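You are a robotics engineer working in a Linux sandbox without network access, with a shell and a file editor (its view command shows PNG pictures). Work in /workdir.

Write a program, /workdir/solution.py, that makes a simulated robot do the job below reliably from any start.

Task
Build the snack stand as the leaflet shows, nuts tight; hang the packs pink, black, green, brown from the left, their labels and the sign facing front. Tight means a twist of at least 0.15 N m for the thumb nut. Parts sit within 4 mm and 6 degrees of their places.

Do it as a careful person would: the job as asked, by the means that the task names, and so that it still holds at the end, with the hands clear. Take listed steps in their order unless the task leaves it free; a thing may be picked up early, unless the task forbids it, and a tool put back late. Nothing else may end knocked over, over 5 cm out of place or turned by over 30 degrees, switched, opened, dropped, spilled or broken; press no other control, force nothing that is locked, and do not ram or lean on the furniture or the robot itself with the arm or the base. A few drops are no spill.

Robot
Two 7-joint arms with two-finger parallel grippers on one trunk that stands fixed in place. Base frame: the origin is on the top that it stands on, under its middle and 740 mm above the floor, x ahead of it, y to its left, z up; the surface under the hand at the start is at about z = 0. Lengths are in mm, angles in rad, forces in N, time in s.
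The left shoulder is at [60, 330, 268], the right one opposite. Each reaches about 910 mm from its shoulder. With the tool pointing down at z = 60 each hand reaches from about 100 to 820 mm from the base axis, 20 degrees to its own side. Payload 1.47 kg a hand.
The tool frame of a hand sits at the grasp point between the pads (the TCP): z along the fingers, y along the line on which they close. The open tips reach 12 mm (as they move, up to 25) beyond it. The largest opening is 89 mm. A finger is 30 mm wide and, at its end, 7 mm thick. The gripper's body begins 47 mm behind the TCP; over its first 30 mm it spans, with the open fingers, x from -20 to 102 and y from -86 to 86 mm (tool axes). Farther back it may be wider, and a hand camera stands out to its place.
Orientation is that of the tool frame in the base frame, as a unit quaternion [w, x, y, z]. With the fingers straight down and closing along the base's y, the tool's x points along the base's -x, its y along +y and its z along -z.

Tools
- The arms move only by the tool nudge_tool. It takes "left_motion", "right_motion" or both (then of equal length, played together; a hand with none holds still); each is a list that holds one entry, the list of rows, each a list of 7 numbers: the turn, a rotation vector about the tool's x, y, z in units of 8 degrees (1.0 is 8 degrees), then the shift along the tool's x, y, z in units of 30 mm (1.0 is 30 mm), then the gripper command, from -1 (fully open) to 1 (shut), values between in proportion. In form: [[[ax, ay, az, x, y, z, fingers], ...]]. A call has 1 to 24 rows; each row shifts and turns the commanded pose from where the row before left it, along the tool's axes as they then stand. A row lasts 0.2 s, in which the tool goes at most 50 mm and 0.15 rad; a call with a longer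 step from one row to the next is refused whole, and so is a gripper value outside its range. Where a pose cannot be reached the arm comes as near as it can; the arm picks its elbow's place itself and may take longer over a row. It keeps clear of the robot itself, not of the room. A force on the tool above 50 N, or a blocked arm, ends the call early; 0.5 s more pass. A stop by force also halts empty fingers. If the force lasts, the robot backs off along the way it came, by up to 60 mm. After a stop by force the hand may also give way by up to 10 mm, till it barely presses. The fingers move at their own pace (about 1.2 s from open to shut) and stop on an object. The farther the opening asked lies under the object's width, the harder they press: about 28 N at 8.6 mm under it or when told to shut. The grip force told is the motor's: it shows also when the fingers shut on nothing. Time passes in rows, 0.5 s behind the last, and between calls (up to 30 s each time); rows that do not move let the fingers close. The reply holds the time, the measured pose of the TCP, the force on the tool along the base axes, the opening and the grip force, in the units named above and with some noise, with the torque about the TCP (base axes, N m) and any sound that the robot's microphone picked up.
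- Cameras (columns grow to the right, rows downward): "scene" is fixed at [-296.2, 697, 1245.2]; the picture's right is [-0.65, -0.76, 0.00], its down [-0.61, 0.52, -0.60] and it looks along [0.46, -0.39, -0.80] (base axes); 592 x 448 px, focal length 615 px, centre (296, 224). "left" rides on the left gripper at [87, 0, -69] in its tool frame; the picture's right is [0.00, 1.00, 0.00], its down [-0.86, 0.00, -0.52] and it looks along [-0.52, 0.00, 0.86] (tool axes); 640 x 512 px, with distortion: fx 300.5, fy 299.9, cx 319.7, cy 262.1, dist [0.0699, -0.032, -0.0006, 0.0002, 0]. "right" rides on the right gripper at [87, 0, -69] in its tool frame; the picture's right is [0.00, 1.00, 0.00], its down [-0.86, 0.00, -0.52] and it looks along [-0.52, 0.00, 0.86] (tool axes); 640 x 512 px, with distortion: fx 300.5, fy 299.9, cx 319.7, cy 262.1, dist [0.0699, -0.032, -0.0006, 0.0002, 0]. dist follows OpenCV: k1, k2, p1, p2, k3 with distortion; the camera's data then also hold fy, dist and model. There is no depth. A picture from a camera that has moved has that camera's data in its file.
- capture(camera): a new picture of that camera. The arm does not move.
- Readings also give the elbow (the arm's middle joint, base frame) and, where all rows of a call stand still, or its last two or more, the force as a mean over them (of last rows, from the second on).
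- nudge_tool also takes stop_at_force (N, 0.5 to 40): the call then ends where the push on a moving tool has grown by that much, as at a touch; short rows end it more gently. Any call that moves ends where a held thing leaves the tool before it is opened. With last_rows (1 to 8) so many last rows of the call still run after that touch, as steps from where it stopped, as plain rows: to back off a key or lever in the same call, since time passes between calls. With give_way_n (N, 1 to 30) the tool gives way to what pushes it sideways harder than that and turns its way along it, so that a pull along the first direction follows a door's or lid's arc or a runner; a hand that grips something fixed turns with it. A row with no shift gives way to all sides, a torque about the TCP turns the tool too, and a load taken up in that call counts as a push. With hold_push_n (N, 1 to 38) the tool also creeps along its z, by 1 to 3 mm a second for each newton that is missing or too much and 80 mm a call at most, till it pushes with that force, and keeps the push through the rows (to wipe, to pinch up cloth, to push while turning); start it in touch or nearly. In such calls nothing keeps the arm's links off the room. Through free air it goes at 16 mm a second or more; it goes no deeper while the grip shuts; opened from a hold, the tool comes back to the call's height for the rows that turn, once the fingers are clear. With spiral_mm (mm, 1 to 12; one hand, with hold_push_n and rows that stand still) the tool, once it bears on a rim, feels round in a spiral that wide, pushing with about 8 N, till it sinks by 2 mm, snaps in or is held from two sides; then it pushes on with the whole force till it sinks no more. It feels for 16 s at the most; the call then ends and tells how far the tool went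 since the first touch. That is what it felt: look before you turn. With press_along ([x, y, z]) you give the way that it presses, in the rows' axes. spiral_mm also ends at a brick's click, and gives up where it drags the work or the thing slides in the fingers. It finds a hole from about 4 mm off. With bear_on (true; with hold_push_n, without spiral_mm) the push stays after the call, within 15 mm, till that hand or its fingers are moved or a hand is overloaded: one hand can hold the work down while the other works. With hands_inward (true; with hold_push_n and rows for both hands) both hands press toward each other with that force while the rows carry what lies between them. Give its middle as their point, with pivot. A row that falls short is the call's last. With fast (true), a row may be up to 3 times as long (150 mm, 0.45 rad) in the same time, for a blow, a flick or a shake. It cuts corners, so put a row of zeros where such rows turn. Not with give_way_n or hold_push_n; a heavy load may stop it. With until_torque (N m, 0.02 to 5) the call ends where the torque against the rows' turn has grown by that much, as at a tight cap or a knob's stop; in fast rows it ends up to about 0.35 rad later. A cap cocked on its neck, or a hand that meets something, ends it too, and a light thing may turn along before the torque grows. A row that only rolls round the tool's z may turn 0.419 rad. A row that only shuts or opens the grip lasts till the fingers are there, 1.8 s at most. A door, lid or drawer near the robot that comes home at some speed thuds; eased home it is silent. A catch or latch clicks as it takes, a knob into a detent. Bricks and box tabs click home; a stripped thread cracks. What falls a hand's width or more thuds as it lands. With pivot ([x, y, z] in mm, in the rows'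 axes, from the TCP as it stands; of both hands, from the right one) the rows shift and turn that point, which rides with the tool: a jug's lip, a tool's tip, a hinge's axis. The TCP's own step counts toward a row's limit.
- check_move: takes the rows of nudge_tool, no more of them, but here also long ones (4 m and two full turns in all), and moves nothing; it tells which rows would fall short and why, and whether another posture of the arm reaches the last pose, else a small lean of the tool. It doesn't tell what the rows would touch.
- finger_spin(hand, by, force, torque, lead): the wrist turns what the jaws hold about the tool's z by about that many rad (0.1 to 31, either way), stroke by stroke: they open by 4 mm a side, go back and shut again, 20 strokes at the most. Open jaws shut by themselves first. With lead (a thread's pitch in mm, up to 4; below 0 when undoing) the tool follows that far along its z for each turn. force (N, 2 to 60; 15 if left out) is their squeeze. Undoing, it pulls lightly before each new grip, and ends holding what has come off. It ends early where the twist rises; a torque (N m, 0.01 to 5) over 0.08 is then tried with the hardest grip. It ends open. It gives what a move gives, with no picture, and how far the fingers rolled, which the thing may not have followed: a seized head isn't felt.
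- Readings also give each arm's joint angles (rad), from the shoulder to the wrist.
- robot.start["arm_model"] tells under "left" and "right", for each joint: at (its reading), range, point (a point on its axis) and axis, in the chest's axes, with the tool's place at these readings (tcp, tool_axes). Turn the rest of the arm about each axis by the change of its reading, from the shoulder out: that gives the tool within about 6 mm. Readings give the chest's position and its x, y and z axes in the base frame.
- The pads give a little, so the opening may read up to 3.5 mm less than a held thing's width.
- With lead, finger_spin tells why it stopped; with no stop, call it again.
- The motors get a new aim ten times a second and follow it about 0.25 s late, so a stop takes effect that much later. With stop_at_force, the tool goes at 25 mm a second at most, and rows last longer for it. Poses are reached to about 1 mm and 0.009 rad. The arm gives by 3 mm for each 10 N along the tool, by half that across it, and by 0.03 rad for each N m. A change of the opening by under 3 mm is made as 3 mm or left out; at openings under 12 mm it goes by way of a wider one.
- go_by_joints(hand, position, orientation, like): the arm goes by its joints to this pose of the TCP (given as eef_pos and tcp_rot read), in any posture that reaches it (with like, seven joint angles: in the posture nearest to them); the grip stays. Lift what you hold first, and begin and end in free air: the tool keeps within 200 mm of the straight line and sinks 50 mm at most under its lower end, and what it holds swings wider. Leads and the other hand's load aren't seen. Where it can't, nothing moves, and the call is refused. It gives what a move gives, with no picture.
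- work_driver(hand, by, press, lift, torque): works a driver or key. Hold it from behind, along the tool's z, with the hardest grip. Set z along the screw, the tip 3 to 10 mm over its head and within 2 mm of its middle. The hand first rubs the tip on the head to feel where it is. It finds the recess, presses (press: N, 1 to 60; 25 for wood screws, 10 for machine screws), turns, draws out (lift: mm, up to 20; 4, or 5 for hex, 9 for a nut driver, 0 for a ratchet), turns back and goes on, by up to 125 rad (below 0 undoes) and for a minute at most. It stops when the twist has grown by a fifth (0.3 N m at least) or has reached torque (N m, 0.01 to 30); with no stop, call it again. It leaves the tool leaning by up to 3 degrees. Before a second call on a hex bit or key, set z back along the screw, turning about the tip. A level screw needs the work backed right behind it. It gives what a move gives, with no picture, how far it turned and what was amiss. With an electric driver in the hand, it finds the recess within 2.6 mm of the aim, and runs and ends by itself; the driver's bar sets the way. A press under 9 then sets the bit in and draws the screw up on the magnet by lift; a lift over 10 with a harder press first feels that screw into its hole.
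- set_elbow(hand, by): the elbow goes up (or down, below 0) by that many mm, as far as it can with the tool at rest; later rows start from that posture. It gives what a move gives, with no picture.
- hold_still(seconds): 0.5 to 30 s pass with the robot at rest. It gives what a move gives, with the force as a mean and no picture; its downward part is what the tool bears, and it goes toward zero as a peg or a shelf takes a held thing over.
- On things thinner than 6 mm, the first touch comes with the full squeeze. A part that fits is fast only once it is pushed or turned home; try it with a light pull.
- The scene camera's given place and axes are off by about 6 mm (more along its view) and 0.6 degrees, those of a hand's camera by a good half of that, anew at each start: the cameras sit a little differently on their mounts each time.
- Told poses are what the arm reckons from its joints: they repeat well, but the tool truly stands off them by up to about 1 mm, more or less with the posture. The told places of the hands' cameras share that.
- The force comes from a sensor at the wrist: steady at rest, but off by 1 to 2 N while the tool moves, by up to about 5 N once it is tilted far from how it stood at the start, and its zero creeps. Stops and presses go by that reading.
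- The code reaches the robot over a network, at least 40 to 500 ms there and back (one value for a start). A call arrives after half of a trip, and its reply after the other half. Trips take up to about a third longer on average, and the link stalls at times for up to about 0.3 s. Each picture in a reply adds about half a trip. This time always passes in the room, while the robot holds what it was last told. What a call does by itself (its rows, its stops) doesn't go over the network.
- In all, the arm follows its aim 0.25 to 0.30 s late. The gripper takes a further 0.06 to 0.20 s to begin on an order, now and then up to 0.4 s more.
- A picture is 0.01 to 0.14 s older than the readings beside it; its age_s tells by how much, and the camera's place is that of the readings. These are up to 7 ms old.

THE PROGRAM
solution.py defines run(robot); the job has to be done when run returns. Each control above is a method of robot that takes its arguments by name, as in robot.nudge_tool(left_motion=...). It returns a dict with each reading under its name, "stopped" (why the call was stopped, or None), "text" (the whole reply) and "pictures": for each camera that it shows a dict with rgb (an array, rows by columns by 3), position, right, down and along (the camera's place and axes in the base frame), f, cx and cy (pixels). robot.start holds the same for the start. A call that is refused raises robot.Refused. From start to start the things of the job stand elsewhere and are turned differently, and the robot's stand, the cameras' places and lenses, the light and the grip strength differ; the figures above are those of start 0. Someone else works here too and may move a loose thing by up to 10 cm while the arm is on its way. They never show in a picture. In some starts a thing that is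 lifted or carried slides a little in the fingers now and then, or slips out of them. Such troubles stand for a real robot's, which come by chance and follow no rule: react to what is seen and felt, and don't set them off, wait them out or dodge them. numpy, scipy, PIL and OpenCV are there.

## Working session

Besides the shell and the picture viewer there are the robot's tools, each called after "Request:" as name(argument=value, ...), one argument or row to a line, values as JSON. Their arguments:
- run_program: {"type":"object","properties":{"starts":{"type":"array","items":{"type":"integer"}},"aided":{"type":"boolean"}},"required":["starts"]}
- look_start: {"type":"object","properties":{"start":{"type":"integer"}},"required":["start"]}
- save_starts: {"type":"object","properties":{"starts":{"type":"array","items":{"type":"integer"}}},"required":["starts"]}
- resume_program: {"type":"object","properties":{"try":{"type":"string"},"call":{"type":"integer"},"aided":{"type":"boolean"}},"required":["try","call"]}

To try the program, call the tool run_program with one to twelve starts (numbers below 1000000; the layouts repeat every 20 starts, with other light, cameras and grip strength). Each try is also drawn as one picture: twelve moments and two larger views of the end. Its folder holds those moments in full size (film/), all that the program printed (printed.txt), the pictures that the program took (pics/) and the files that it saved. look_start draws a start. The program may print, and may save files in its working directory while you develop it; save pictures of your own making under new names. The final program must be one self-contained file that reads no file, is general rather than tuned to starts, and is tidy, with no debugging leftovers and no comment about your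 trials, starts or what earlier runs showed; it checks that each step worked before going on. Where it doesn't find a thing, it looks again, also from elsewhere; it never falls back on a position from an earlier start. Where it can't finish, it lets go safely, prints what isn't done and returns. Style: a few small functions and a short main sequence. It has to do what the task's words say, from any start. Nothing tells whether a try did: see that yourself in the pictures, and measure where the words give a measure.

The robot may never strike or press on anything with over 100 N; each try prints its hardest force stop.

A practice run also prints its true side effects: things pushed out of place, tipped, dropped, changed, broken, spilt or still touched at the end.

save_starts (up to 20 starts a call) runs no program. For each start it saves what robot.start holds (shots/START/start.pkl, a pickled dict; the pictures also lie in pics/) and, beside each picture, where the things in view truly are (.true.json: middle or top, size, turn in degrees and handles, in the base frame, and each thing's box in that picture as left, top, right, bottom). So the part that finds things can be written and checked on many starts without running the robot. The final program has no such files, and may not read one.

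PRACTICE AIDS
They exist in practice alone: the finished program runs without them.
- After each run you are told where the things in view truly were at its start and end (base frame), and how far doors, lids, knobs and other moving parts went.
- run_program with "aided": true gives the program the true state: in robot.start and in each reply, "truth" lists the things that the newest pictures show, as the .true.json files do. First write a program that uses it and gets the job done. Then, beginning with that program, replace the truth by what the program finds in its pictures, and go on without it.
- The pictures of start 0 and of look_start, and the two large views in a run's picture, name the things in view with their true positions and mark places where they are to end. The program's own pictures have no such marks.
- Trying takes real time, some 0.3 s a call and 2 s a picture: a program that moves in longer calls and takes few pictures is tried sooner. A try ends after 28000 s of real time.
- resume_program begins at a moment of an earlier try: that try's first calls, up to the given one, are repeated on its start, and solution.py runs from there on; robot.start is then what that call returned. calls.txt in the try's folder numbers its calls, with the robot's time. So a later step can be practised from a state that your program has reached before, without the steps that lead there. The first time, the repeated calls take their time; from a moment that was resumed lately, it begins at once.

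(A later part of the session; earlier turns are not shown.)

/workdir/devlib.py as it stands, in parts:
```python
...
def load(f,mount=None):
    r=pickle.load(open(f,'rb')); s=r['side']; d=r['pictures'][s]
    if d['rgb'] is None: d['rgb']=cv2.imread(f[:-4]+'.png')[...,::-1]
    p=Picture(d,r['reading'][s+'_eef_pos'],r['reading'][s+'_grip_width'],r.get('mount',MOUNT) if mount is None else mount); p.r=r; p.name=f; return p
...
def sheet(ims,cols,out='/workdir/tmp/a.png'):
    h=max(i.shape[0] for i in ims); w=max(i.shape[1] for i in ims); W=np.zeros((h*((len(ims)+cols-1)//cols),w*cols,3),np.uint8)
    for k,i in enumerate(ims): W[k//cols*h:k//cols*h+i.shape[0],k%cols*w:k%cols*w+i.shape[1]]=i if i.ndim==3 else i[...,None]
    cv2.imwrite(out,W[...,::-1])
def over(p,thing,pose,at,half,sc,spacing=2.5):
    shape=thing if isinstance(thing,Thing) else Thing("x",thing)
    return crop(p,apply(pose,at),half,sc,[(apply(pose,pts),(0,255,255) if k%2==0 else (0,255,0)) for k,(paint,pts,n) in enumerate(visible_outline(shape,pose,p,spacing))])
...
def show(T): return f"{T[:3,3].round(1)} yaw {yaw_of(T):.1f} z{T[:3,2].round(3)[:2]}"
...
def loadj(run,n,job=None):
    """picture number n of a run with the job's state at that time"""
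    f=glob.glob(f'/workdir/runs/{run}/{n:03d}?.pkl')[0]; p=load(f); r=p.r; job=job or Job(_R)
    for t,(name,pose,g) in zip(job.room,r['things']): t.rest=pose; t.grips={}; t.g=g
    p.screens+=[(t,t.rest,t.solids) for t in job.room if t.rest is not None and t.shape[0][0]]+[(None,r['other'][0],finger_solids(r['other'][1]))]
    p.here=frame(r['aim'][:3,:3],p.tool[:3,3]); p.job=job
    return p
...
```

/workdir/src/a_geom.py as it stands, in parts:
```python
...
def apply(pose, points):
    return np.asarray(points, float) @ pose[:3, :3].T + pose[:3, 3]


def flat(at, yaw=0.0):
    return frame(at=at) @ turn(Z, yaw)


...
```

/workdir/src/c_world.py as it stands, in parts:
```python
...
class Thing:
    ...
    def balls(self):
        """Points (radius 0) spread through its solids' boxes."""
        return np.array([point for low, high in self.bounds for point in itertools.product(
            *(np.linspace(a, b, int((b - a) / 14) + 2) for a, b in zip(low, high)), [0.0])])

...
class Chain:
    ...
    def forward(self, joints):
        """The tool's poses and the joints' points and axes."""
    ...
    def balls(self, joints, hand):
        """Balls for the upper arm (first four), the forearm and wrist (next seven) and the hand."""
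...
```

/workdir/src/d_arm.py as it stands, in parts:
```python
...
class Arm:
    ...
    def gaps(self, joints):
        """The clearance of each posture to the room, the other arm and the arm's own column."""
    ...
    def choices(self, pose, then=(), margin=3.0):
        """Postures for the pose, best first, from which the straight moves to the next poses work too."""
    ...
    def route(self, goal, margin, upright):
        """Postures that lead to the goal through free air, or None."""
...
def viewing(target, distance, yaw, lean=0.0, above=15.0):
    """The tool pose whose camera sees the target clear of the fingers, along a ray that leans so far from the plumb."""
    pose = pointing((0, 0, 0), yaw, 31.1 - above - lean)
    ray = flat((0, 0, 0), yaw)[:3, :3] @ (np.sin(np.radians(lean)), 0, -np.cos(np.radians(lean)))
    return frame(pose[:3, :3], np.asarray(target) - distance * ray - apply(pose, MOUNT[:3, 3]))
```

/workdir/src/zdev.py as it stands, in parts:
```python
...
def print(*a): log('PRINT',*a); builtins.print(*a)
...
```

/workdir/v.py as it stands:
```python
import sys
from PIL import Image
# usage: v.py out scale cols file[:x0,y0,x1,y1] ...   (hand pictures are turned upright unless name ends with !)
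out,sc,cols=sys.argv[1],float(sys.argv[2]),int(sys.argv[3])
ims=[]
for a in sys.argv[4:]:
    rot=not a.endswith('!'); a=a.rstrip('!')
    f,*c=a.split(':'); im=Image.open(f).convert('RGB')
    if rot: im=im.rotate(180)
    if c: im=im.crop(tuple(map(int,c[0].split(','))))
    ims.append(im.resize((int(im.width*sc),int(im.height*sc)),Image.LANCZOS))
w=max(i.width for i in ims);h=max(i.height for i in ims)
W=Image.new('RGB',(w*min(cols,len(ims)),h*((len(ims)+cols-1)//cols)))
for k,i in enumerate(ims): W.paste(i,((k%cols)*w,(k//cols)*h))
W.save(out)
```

View /workdir/tmp/a.png

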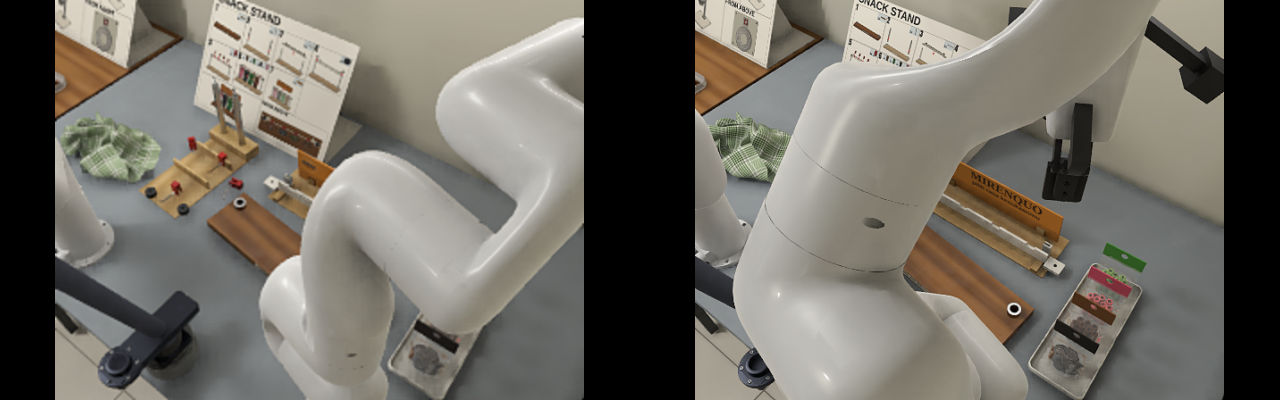

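```bash
cd /workdir && cat >> devlib.py <<'EOF'
def state(run,name):
    """the Job as it stood at a checkpoint of a run (offline)"""
    s=pickle.load(open(glob.glob(f'/workdir/runs/{run}*')[-1]+f'/state_{name}.pkl','rb'))
    class R: start=s['reading']
    job=Job(R)
    for a in(job.left,job.right): a.aim,a.asked,a.mount=s['arms'][a.side]
    for t,(rest,g) in zip(job.room,s['things']): t.rest=rest; t.grips={getattr(job,k):v for k,v in g.items()}
    for t,f in zip(job.room,s.get('fitted',())): t.fitted=f
    return job
EOF
cat > tmp/s.py <<'EOF'
from devlib import *
job=state('029_start124','survey'); a=job.left
print(a.joints, show(job.leaflet.rest), show(job.posts[0].rest))
pose=viewing(apply(job.posts[0].rest,(0,0,170)),200,-90,25); print(show(pose))
g=a.choices(pose)[0]; legs=a.route(g,15,False); print(legs)
for q in np.linspace(a.joints,legs[0],12):
    T=a.chain.forward(q[None])[0][0]; b=a.chain.balls(q[None],a.balls())[0]
    print(q,T[:3,3].round(),a.gaps(q[None]),b[8].round(),b[9].round(),b[7].round())
q=np.array([0.1,0.1,-0.1,1.0,0.2,2.1,1.6]); print(a.chain.balls(q[None],a.balls())[0][:11].round())
EOF
./py tmp/s.py; grep -n "go_by" runs/029_start124/log.txt | cut -c1-170 | head -30; python3 v.py tmp/a.png 0.8 3 runs/029_start124/00[357]l.png runs/029_start124/01[468]r.png
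```

```text
[ 0.49 -0.66 -0.1   1.33 -0.1   2.47  1.39] [527.2 259.    6.7] yaw 0.5 z[0.5  0.01] [473.9 305.1   4. ] yaw -3.3 z[ 0. -0.]
[474.  293.2 300.3] yaw 90.0 z[ 0.   -0.15]
[array([ 0.02,  0.06, -0.04,  1.04,  0.18,  2.04,  1.63]), array([ 0.03, -0.22, -0.02,  2.07,  0.16,  1.29,  1.53])]
[ 0.49 -0.66 -0.1   1.33 -0.1   2.47  1.39] [160. 329. 600.] [42.] [ 89. 354. 847.  58.] [161. 329. 830.  50.] [ 44. 370. 788.  50.]
[ 0.45 -0.59 -0.09  1.31 -0.07  2.43  1.41] [185. 316. 603.] [42.] [113. 340. 850.  58.] [186. 316. 832.  50.] [ 66. 356. 793.  50.]
[ 0.41 -0.53 -0.09  1.28 -0.05  2.39  1.43] [211. 304. 604.] [42.] [139. 329. 850.  58.] [212. 306. 833.  50.] [ 90. 343. 795.  50.]
[ 0.36 -0.46 -0.08  1.25 -0.02  2.35  1.45] [239. 294. 603.] [42.] [167. 320. 850.  58.] [240. 299. 833.  50.] [115. 333. 797.  50.]
[ 0.32 -0.4  -0.08  1.23  0.    2.31  1.47] [267. 286. 601.] [42.] [195. 313. 847.  58.] [268. 293. 830.  50.] [141. 325. 796.  50.]
[ 0.28 -0.33 -0.07  1.2   0.03  2.27  1.5 ] [296. 280. 597.] [42.] [224. 308. 843.  58.] [298. 290. 826.  50.] [167. 319. 794.  50.]
[ 0.23 -0.27 -0.07  1.17  0.05  2.24  1.52] [325. 277. 591.] [42.] [253. 306. 837.  58.] [327. 290. 820.  50.] [195. 316. 791.  50.]
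[ 0.19 -0.2  -0.06  1.14  0.08  2.2   1.54] [355. 275. 584.] [22.56] [283. 307. 830.  58.] [357. 292. 813.  50.] [222. 315. 785.  50.]
[ 0.15 -0.14 -0.06  1.12  0.1   2.16  1.56] [385. 276. 575.] [-7.35] [312. 310. 821.  58.] [387. 297. 804.  50.] [250. 316. 779.  50.]
[ 0.1  -0.07 -0.05  1.09  0.13  2.12  1.59] [415. 280. 565.] [-36.9] [342. 316. 810.  58.] [417. 305. 793.  50.] [277. 320. 770.  50.]
[ 0.06 -0.01 -0.05  1.06  0.15  2.08  1.61] [445. 285. 553.] [-65.83] [370. 325. 797.  58.] [446. 316. 781.  50.] [305. 326. 760.  50.]
[ 0.02  0.06 -0.04  1.04  0.18  2.04  1.63] [474. 293. 540.] [-87.27] [398. 336. 783.  58.] [474. 329. 767.  50.] [331. 335. 749.  50.]
[[ 70. 329. 370.  58.]
 [ 79. 328. 458.  58.]
 [ 86. 327. 531.  58.]
 [141. 327. 554.  68.]
 [152. 326. 647.  52.]
 [213. 326. 678.  48.]
 [274. 325. 709.  46.]
 [344. 325. 745.  50.]
 [411. 325. 779.  58.]
 [486. 314. 759.  50.]
 [482. 306. 709.  44.]]
2:  #2 l go_by t3.2 p[381.1 190.9 379.1] y20.0 z[-0.259 -0.092] w88.8/0 F[-0.3  0.  -0.2] M[ 0.01 -0.03  0.  ] [ 0.3 -0.2 -0.   1.8  0.2  1.8 -2.5]   
4:  #4 l go_by t6.9 p[289.4 329.4 379.7] y130.0 z[ 0.179 -0.212] w88.8/0 F[-0.2 -0.2  0.1] M[ 0.03 -0.03  0.01] [-0.2 -1.  -0.1  2.4  0.2  1.6 -1.1]   
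6:  #6 l go_by t11.8 p[330.2 225.6 380. ] y-89.8 z[-0.    0.28] w88.8/0 F[ 0.1  0.  -0.4] M[0.02 0.01 0.  ] [ 0.5 -0.5  0.1  2.1 -0.2  1.7  2.1]   
11:  #11 l go_by t19.0 p[159.7 330.1 600.1] y-120.2 z[0.002 0.001] w88.8/0 F[ 0.  -0.1 -0.2] M[ 0.02  0.   -0.01] [ 0.5 -0.7 -0.1  1.3 -0.1  2.5  1.4]   
13:  #13 r go_by t22.2 p[394.1 -59.3 379.5] y-0.1 z[-0.279 -0.002] w88.8/0 F[0.2 0.  0.4] M[-0.01  0.    0.  ] [ 0.7  0.1 -0.1  1.5  0.2  1.8 -2.5]   
15:  #15 r go_by t25.2 p[ 330.2 -344.5  379.5] y-89.8 z[-0.    0.28] w88.8/0 F[0.1 0.  0.2] M[0.   0.02 0.01] [-0.2 -0.6 -0.1  2.2  0.2  1.7 -1.8]   
17:  #17 r go_by t29.0 p[ 286.1 -219.5  379.4] y179.9 z[ 0.281 -0.   ] w88.8/0 F[-0.2 -0.3 -0.1] M[ 0.04 -0.02  0.01] [ 0.3 -1.   0.2  2.4  0.   1.4  0.4]   
22:  #22 r go_by t37.1 p[ 159.8 -329.9  599.9] y120.0 z[0.003 0.005] w88.8/0 F[-0.1 -0.1 -0.1] M[0.02 0.   0.  ] [-0.  -0.7  0.   1.3  0.   2.4  1. ]   
44:  #23 r go_by t54.5 p[ 282.1 -382.5  316.6] y0.2 z[0.409 0.001] w88.8/0 F[-0.4 -0.3 -0.1] M[ 0.04 -0.04  0.03] [-0.4 -1.3  0.   2.8  0.2  1.3  2.7]   
46:  #25 r go_by t58.6 p[ 418.2 -418.1  316.5] y149.9 z[-0.352  0.204] w88.8/0 F[0.3 0.1 0.2] M[-0.02  0.02  0.02] [-0.3 -0.  -0.   1.8  0.1  1.8  0.2]   
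52:  #27 r go_by t60.6 p[ 418.  -417.6  376.3] y149.9 z[-0.35   0.204] w88.8/0 F[ 0.1 -0.1  0.6] M[ 0.   -0.02  0.01] [-0.3 -0.  -0.   1.6  0.1  2.   0.2]   
53:  #28 r go_by t62.0 p[ 254.2 -398.9  463.9] y150.1 z[-0.483  0.263] w88.8/0 F[0.4 0.1 0.4] M[-0.03  0.01  0.03] [-0.3 -0.3 -0.1  1.7  0.1  2.4  0.2]   
54:  #29 r go_by t64.0 p[ 160.3 -329.8  660.3] y119.9 z[ 0.002 -0.004] w88.8/0 F[-0.1 -0.2  0.2] M[ 0.02 -0.02  0.  ] [-0.3 -0.3  0.1  0.7  0.1  2.7  0.9]   
55:  #30 r go_by t65.6 p[ 159.8 -329.9  599.5] y120.0 z[-0.001 -0.002] w88.8/0 F[-0.2 -0.2  0.2] M[ 0.03 -0.03  0.  ] [-0.3 -0.7  0.1  1.3  0.1  2.5  0.9]   
57:  #31 l go_by t67.7 p[469.3 290.8 542.2] y-90.7 z[-0.012 -0.147] w88.8/0 F[ 0.4 -0.2 -0.2] M[0.02 0.06 0.  ] [ 0.1  0.1 -0.1  1.   0.2  2.1  1.6]  stopped (left hand):
```

View /workdir/runs/029_start124/film.png

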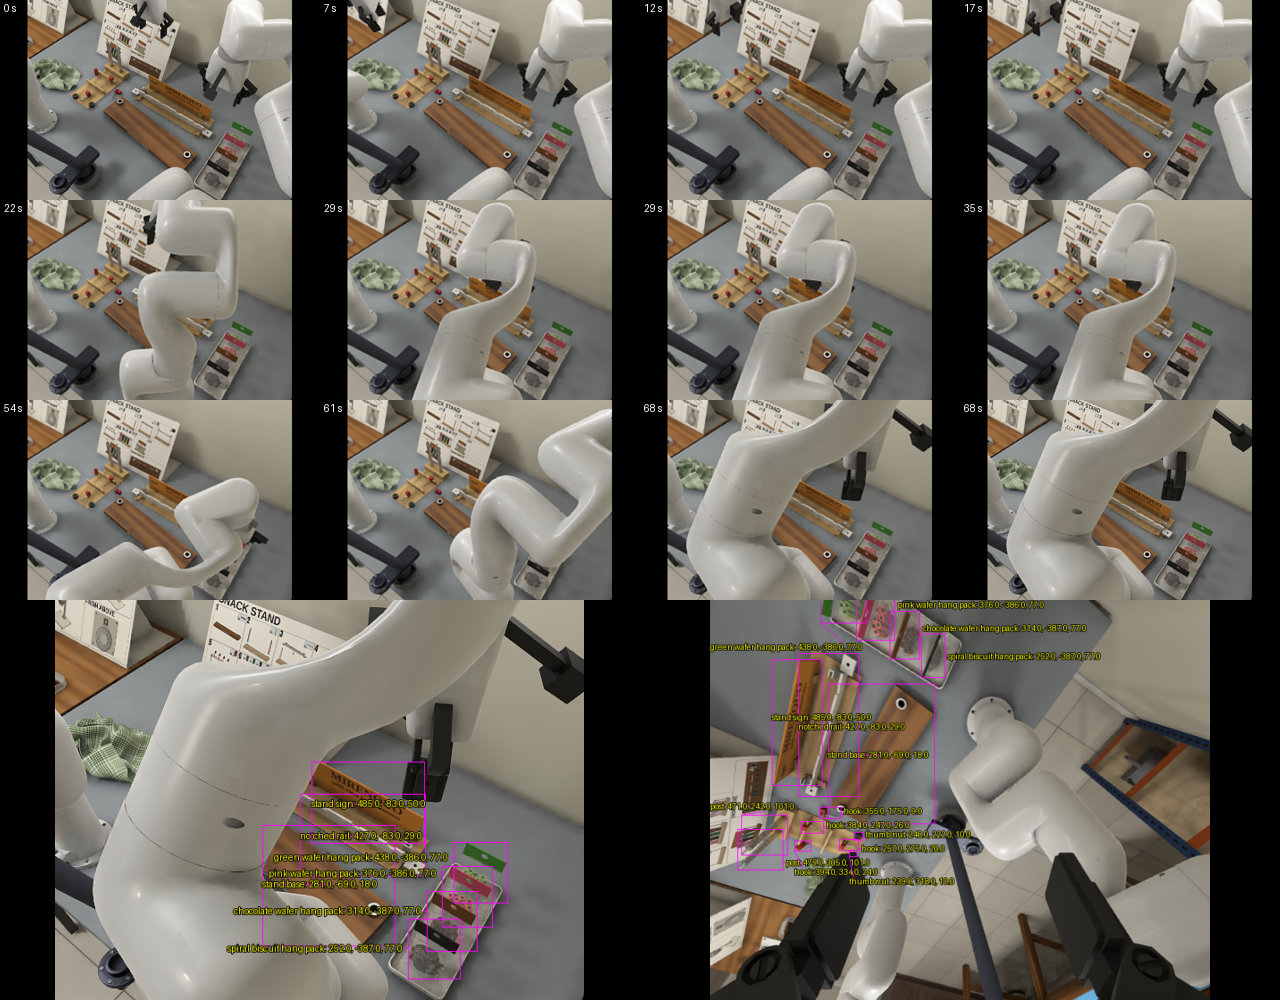

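```bash
cd /workdir && W=170 ./lg 029_start129 "== tight" 120
```

```text
== tight after call 217 t618.5 cpu23
 #218 l go_by t621.2 p[296.3 290. 179.2] y-89.8 z[0.003 -0.155] w33.6/0 F[0.4 0.1 1.5] [0. -0.8 -0. 2.9 0.2 1.1 1.5] 
 #219 picture 219l
 #220 l go_by t625.8 p[296.4 288.6 178.9] y90.0 z[0.001 0.154] w33.2/0 F[0.2 0.3 0.6] [0.3 -0.8 0. 2.8 -0.1 1.1 -1.2] 
 #221 picture 221l
 #222 l go_by t629.2 p[295.7 289.2 179.4] y-0.1 z[0.156 -0.] w33.6/0 F[0.4 0.4 1.] [0.2 -1. -0. 3. -0.1 1. -2.9] 
 #223 picture 223l
 * hook spot 1 [295.5 289.3 10.5] y-6.5 z[0. 0.009] 0.75
 * hook spot 1 [270.8 379.7 4.2] y117.7 z[0.004 -0.018] 0.65
 * plan [True, False, False] 0 14.6 [295.5 289.7 49.8] y83.5 z[-0. -0.009] [267.3 99.5 220.7] y88.9 z[-0. -0.]
 #224 l nudge1 t634.0 p[295.7 289.1 179.4] y0.0 z[0.156 0.] w24.4/0 F[0.5 0.5 1.] M[-0.07 0.09 -0.01] 
 #225 l go_by t640.1 p[295.7 289.7 97.8] y-96.5 z[-0.001 -0.014] w24.4/0 F[0.8 0.7 0.7] [0.1 -0.6 0. 3. 0. 0.8 1.6] 
 #226 picture 226l
 * hook check [295.2 289.3 10.8] y-6.1 z[0.007 0.013] 0.72 [-0.325 -0.048 0.003 -0.268 0.361 0.453]
 #227 l nudge5 t642.4 p[295.6 289.6 75.1] y-96.0 z[-0.005 -0.007] w24.4/0 F[-0.1 -0.1 0.8] M[0.02 -0.02 0.] saf6 
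 #228 l nudge9 t644.9 p[295.7 289.6 49.9] y-96.0 z[-0.006 -0.008] w24.4/0 F[0.4 0.3 0.8] M[-0.03 0.05 0.01] saf6 
 #229 l nudge1 t646.3 p[295.7 289.6 49.9] y-96.0 z[-0.006 -0.008] w14.8/28 F[0.5 -0.1 1.2] M[0.02 0.06 0.01] 
 #230 l nudge7 t648.5 p[295.3 289.9 73.9] y-96.0 z[-0.009 -0.014] w14.8/28 F[0. 0.3 0.3] M[-0.03 -0.01 0.] 
 #231 l nudge2 t649.7 p[294.5 289.9 115.] y-96.0 z[-0.006 -0.014] w14.8/28 F[0.5 0.2 0.8] M[-0.02 0.05 0.] 
 #232 l go_by t652.0 p[267. 74.2 405.6] y-91.2 z[0. 0.] w14.8/28 F[0.4 -0.2 0.1] [0.8 -0.5 0.1 2. 0. 1.6 2.4] 
 #233 l go_by t653.5 p[266.9 74.6 255.3] y-91.3 z[0.001 -0.001] w14.8/28 F[0.1 0.2 0.5] [0.9 -0.5 0. 2.4 0. 1.2 2.4] 
 #234 picture 234l
 * hook in hand [266.9 74.9 216.9] y-1.2 z[0. -0.01] 0.63 [-0.053 0.002 -0.527 0.035 0.552 0.062]
 * rail check [265.8 -26.5 178.2] y-1.5 z[0.003 0.001] 0.84 [1.076 -0.48 0.242 -0.034 0.19 -0.33]
 #235 l nudge2 t655.1 p[269. 99.3 249.3] y-91.3 z[-0.004 -0.007] w14.8/28 F[-0.3 -0.1 1.] M[0.03 -0.05 0.01] 
 #236 l nudge23 t660.3 p[269.8 98.5 225.5] y-91.3 z[-0.004 -0.01] w14.8/28 F[0.2 0.5 1.] M[-0.05 0.03 0.] saf3.5 stopped in row 22 (left hand): F
 * enter 5.18
 #237 l nudge2 t661.5 p[269.1 99.4 249.9] y-91.3 z[-0.003 -0.008] w14.8/28 F[0.3 0.5 0.6] M[-0.07 0.04 0.] 
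 #238 l nudge1 t662.5 p[271.4 98.4 249.7] y-91.3 z[-0.004 -0.01] w14.8/28 F[0.4 0.4 0.9] M[-0.05 0.04 0.] 
 #239 l nudge23 t664.5 p[271.4 98.1 244.7] y-91.3 z[-0.003 -0.008] w14.8/28 F[0. 0.2 1.6] M[0. 0. 0.] saf3.5 stopped in row 7 (left hand): F
 * enter 24.38
 #240 l nudge1 t665.5 p[271.2 98.6 249.2] y-91.3 z[-0.003 -0.008] w14.8/28 F[0.2 0.2 0.8] M[-0.03 0.02 0.] 
 #241 l nudge1 t666.4 p[270.7 101.1 249.7] y-91.3 z[-0.004 -0.01] w14.8/28 F[0.2 -0.2 0.7] M[0.04 0.02 0.] 
 #242 l nudge23 t671.5 p[270.9 100.6 225.9] y-91.3 z[-0.003 -0.008] w14.8/28 F[0.3 0.4 1.7] M[-0.04 0.05 0.] saf3.5 stopped in row 21 (left hand): F
 * enter 5.58
 #243 l nudge2 t672.6 p[270. 101.2 249.2] y-91.3 z[-0.003 -0.008] w14.8/28 F[0.4 0.1 0.7] M[0. 0.05 0.] 
 #244 l nudge1 t673.6 p[267.8 100.2 249.1] y-91.3 z[-0.004 -0.01] w14.8/28 F[0.5 -0.2 1.1] M[0.04 0.06 0.] 
 #245 l nudge23 t678.5 p[268.9 100. 225.6] y-91.3 z[-0.004 -0.01] w14.8/27 F[0.7 0.2 1.3] M[0. 0.08 0.01] saf3.5 stopped in row 21 (left hand): F
 * enter 5.28
 #246 l nudge2 t679.7 p[268.1 101.2 249.5] y-91.3 z[-0.003 -0.008] w14.8/28 F[0.7 0.7 1.] M[-0.08 0.09 0.] 
 #247 l nudge1 t680.7 p[267.3 98.6 249.1] y-91.3 z[-0.003 -0.008] w14.8/28 F[0.7 0.5 0.7] M[-0.07 0.09 0.] 
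 #248 l nudge23 t682.9 p[267.4 98.1 244.8] y-91.3 z[-0.003 -0.008] w14.8/28 F[0.1 0.4 1.2] M[-0.06 0.02 0.01] saf3.5 stopped in row 7 (left hand): F
 * enter 24.48
 #249 l nudge1 t683.9 p[266.8 98.5 249.4] y-91.3 z[-0.003 -0.008] w14.8/27 F[0.2 0.4 0.5] M[-0.05 0.01 0.01] 
 #250 l nudge1 t684.9 p[268.1 96.9 249.4] y-91.3 z[-0.003 -0.008] w14.8/28 F[0.3 0.7 1.1] M[-0.09 0.03 0.] 
 #251 l nudge23 t689.9 p[268.3 96.2 225.7] y-91.3 z[-0.003 -0.008] w14.8/28 F[0.5 0.1 1.5] M[0.02 0.05 0.01] saf3.5 stopped in row 21 (left hand): F
 * enter 5.38
 #252 l nudge2 t691.1 p[268.1 96.5 249.6] y-91.3 z[-0.003 -0.008] w14.8/28 F[0.4 0.2 0.6] M[-0.02 0.05 0.] 
 #253 l nudge1 t692.1 p[269.6 96.3 249.1] y-91.3 z[-0.004 -0.01] w14.8/28 F[0.2 0.3 0.9] M[-0.04 0.02 0.] 
 #254 l nudge23 t697.1 p[270.7 95.8 225.7] y-91.3 z[-0.003 -0.008] w14.8/28 F[0.2 0.7 1.4] M[-0.09 0.04 0.] saf3.5 stopped in row 21 (left hand): F
 * enter 5.38
 #255 l nudge2 t698.2 p[270. 96.9 249.7] y-91.3 z[-0.003 -0.008] w14.8/28 F[0.1 0.4 0.6] M[-0.04 0.01 0.] 
 #256 l nudge1 t699.2 p[273.7 98.1 249.5] y-91.3 z[-0.004 -0.01] w14.8/28 F[0.4 -0.6 0.7] M[0.1 0.05 0.] 
 #257 l nudge23 t701.2 p[274. 98. 244.9] y-91.3 z[-0.003 -0.008] w14.8/28 F[0.2 0.1 1.7] M[0. 0.01 0.] saf3.5 stopped in row 6 (left hand): F
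 * enter 24.58
 #258 l nudge1 t702.2 p[273.6 98.4 248.9] y-91.3 z[-0.003 -0.008] w14.8/28 F[0.2 0.5 0.8] M[-0.06 0.01 0.01] 
 #259 l nudge1 t703.2 p[273. 100.7 248.9] y-91.3 z[-0.003 -0.008] w14.8/28 F[0.2 0.2 0.7] M[-0.02 0.01 0.] 
 #260 l nudge23 t705.2 p[273.8 100. 244.7] y-91.3 z[-0.003 -0.008] w14.8/28 F[0.1 0.3 1.2] M[-0.02 0.01 0.01] saf3.5 stopped in row 6 (left hand): F
 * enter 24.39
 #261 l nudge1 t706.2 p[273.1 100.5 249.1] y-91.3 z[-0.003 -0.008] w14.8/28 F[0.3 0.6 1.] M[-0.07 0.02 0.01] 
 #262 l nudge1 t707.2 p[271.7 102.2 248.9] y-91.3 z[-0.004 -0.01] w14.8/28 F[-0.1 0.5 0.7] M[-0.06 -0.03 0.01] 
 #263 l nudge23 t710.1 p[271.5 101.5 238.7] y-91.3 z[-0.003 -0.008] w14.8/28 F[0.4 0.4 1.7] M[-0.03 0.07 0.01] saf3.5 stopped in row 11 (left hand): F
 * enter 18.62
 #264 l nudge1 t711.1 p[271.2 102.2 247.9] y-91.3 z[-0.003 -0.008] w14.8/28 F[0.3 0.2 0.6] M[-0.01 0.03 0.] 
 #265 l nudge1 t712.0 p[269.4 102.4 247.4] y-91.3 z[-0.004 -0.01] w14.8/28 F[0.2 0.1 0.9] M[0. 0.02 0.] 
 #266 l nudge22 t717.4 p[270. 102.2 219.5] y-91.3 z[-0.003 -0.008] w14.8/28 F[0.2 0.4 1.7] M[-0.01 0.02 0.01] saf3.5 stopped in row 22 (left hand): F
 * enter 5.24
 #267 l nudge2 t718.5 p[269.7 102. 228.8] y-91.3 z[-0.004 -0.01] w14.8/28 F[0. 0.6 0.7] M[-0.08 -0.02 0.] 
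 * re-based [-0.096 0.082 3.024 0.08 0.016 -0.115]
 #268 l nudge2 t719.8 p[266.2 102.8 249.2] y-91.3 z[-0.003 -0.008] w14.8/28 F[0.1 0.1 0.2] M[-0.02 0.01 0.01] 
 #269 l nudge23 t722.9 p[266.7 102.5 238.7] y-91.3 z[-0.003 -0.008] w14.8/28 F[0.1 -0.1 1.6] M[0.04 0. 0.01] saf3.5 stopped in row 11 (left hand): F
 * enter 18.38
 #270 l nudge1 t723.9 p[266.4 102.9 249.2] y-91.3 z[-0.003 -0.008] w14.8/28 F[-0.2 0.5 0.9] M[-0.07 -0.04 0.] 
 #271 l nudge1 t724.8 p[264.8 101.4 249.1] y-91.3 z[-0.003 -0.008] w14.8/28 F[0.1 0.6 1.3] M[-0.08 -0.01 0.] 
 #272 l nudge23 t726.9 p[265.4 101.2 244.7] y-91.3 z[-0.004 -0.01] w14.8/28 F[0.6 0.3 2.] M[-0.04 0.07 0.] saf3.5 stopped in row 7 (left hand): F
 * enter 24.38
 #273 l nudge1 t727.8 p[265.2 101.4 248.9] y-91.3 z[-0.003 -0.008] w14.8/28 F[0. 0.2 0.9] M[-0.02 -0.01 0.] 
 #274 l nudge1 t728.8 p[264.4 99.3 249.] y-91.3 z[-0.003 -0.008] w14.8/28 F[0. 0.4 0.6] M[-0.06 -0.01 0.] 
 #275 l nudge23 t730.8 p[265. 99. 244.8] y-91.3 z[-0.003 -0.008] w14.8/28 F[0.5 0.6 1.2] M[-0.07 0.07 0.01] saf3.5 stopped in row 6 (left hand): F
 * enter 24.48
 #276 l nudge1 t731.8 p[264.6 99.5 248.7] y-91.3 z[-0.003 -0.008] w14.8/28 F[0.4 0. 0.8] M[0. 0.04 0.] 
 #277 l nudge1 t732.8 p[265. 97.1 248.8] y-91.3 z[-0.003 -0.008] w14.8/28 F[0. 0.4 0.6] M[-0.05 -0.03 0.01] 
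 #278 l nudge23 t734.8 p[265.8 96.9 244.9] y-91.3 z[-0.003 -0.008] w14.8/28 F[0.2 0.7 1.4] M[-0.09 0.01 0.01] saf3.5 stopped in row 7 (left hand): F
 * enter 24.58
 #279 l nudge1 t735.9 p[265.2 97.2 249.] y-91.3 z[-0.003 -0.008] w14.8/28 F[0.4 0.3 0.6] M[-0.03 0.05 0.01] 
 #280 l nudge1 t736.9 p[266.2 95.3 249.1] y-91.3 z[-0.003 -0.008] w14.8/28 F[-0.1 0.4 0.7] M[-0.05 -0.02 0.01] 
 #281 l nudge23 t738.9 p[267. 95.2 244.6] y-91.3 z[-0.003 -0.008] w14.8/28 F[0.2 0. 1.6] M[0.02 0.02 0.01] saf3.5 stopped in row 6 (left hand): F
 * enter 24.28
 #282 l nudge1 t739.8 p[266.7 95.4 249.4] y-91.3 z[-0.004 -0.01] w14.8/28 F[0. 1. 0.6] M[-0.14 -0.02 0.01] 
 #283 l nudge1 t740.9 p[268.6 94.9 249.3] y-91.3 z[-0.003 -0.008] w14.8/28 F[0.2 0.4 0.7] M[-0.05 0.01 0.] 
 #284 l nudge23 t745.9 p[269.3 94.4 225.8] y-91.3 z[-0.004 -0.01] w14.8/28 F[0.2 0.1 1.3] M[-0.02 0.01 0.01] saf3.5 stopped in row 21 (left hand): F
 * enter 5.48
 #285 l nudge2 t747.1 p[268.4 94.9 249.3] y-91.3 z[-0.003 -0.008] w14.8/28 F[-0.3 -0.1 0.2] M[0.01 -0.06 0.01] 
 #286 l nudge1 t748.0 p[271.2 95.4 249.1] y-91.3 z[-0.004 -0.01] w14.8/28 F[0. 0.5 0.5] M[-0.07 -0.02 0.01] 
 #287 l nudge23 t750.0 p[271.6 94.9 244.7] y-91.3 z[-0.003 -0.008] w14.8/28 F[0.2 0.5 1.5] M[-0.06 0.04 0.] saf3.5 stopped in row 6 (left hand): F
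 * enter 24.38
 #288 l nudge1 t751.1 p[271. 95.3 248.9] y-91.3 z[-0.003 -0.008] w14.8/27 F[0. 0.7 0.9] M[-0.09 -0.01 0.01] 
 #289 l nudge1 t752.0 p[272.5 96.5 249.1] y-91.3 z[-0.004 -0.01] w14.8/28 F[0.2 0.5 1.2] M[-0.07 0. 0.01] 
 #290 l nudge23 t754.2 p[272.3 96.3 244.6] y-91.3 z[-0.003 -0.008] w14.8/28 F[0.1 0.8 1.3] M[-0.1 0. 0.01] saf3.5 stopped in row 7 (left hand): F
 * enter 24.28
 #291 l nudge1 t755.2 p[272.4 96.6 249.7] y-91.3 z[-0.003 -0.008] w14.8/28 F[0.7 0.2 0.9] M[-0.03 0.09 0.] 
Traceback (most recent call last):
 File "solution.py", line 5, in run
 try: _run(robot)
 ~~~~^^^^^^^
 File "/workdir/exp.py", line 16, in run
 for k,(hook,notch) in enumerate(zip(job.hooks,NOTCHES)): set_hook(job,hook,notch); checkpoint(job,f'hook{k}')
 ~~~~~~~~^^^^^^^^^^^^^^^^
 File "/workdir/src/j_small.py", line 150, in set_hook
 enter(hook, [offset @ seat for offset in dither(2.2)], 5, 24)
 ~~~~~^^^^^^^^^^^^^^^^^^^^^^^^^^^^^^^^^^^^^^^^^^^^^^^^^^^^^^^^
 File "/workdir/src/h_hands.py", line 145, in enter
 raise Failed(f"the {part.name} doesn't go in")
<run_path>.Failed: the hook doesn't go in
```

```bash
cd /workdir && grep -A7 "#263 " runs/029_start129/log.txt | cut -c1-330; cat > tmp/s.py <<'EOF'
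from devlib import *
p=loadj('029_start129',234); job=p.job
for t in job.room:
    if getattr(t,'g',None): print(t.name,show(t.rest))
print(show(job.rail.rest), [ (t['name'],t['centre'],t['yaw']) for t in p.r['truth']] if p.r.get('truth') else None)
rail=flat((265.8,-26.5,178.2),-1.5)
sheet([p.rgb[::-1,::-1].copy(),over(p,job.rail,rail,(0,135,20),(106,85),3)],2)
EOF
./py tmp/s.py
```

```text
  #263 l nudge23 t710.1 p[271.5 101.5 238.7] y-91.3 z[-0.003 -0.008] w14.8/28 F[0.4 0.4 1.7] M[-0.03  0.07  0.01]  {'stop_at_force': 3.5} stopped in row 11 (left hand): the force on the tool changed by as much as was asked; the commanded pose now lies on the row's line, as far along as the tool got 
    * enter 18.62
  #264 l nudge1 t711.1 p[271.2 102.2 247.9] y-91.3 z[-0.003 -0.008] w14.8/28 F[0.3 0.2 0.6] M[-0.01  0.03  0.  ]    
  #265 l nudge1 t712.0 p[269.4 102.4 247.4] y-91.3 z[-0.004 -0.01 ] w14.8/28 F[0.2 0.1 0.9] M[0.   0.02 0.  ]    
  #266 l nudge22 t717.4 p[270.  102.2 219.5] y-91.3 z[-0.003 -0.008] w14.8/28 F[0.2 0.4 1.7] M[-0.01  0.02  0.01]  {'stop_at_force': 3.5} stopped in row 22 (left hand): the force on the tool changed by as much as was asked; the commanded pose now lies on the row's line, as far along as the tool got 
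    * enter 5.24
  #267 l nudge2 t718.5 p[269.7 102.  228.8] y-91.3 z[-0.004 -0.01 ] w14.8/28 F[0.  0.6 0.7] M[-0.08 -0.02  0.  ]    
    * re-based [-0.096  0.082  3.024  0.08   0.016 -0.115]
hook [266.8  74.5 216.7] yaw -1.1 z[0. 0.]
[264.8 -26.  178. ] yaw -1.1 z[0. 0.] [('stand base', [244.0, -26.0, 18.0], -91.0), ('post', [270.0, 164.0, 103.0], 175.0), ('post', [263.0, -216.0, 103.0], 170.0), ('notched rail', [272.0, -27.0, 193.0], -91.0), ('stand sign', [429.0, -5.0, 50.0], -88.0), ('hook', [281.0, 359.0, 20.0], 28.0), ('pink wafer hang pack', [330.0, -363.0, 77.0], -99.0), ('hook', [245.0, 75.0, 232.0], -91.0), ('spiral biscuit hang pack', [207.0, -344.0, 77.0], -99.0), ('hook', [401.0, 317.0, 13.0], -97.0), ('green wafer hang pack', [391.0, -373.0, 77.0], -99.0), ('hook', [347.0, 284.0, 26.0], -98.0), ('chocolate wafer hang pack', [269.0, -354.0, 77.0], -99.0), ('thumb nut', [270.0, 164.0, 192.0], 127.0), ('thumb nut', [263.0, -216.0, 192.0], 134.0), ('rail rest', [393.0, -6.0, 13.0], -88.0)]
```

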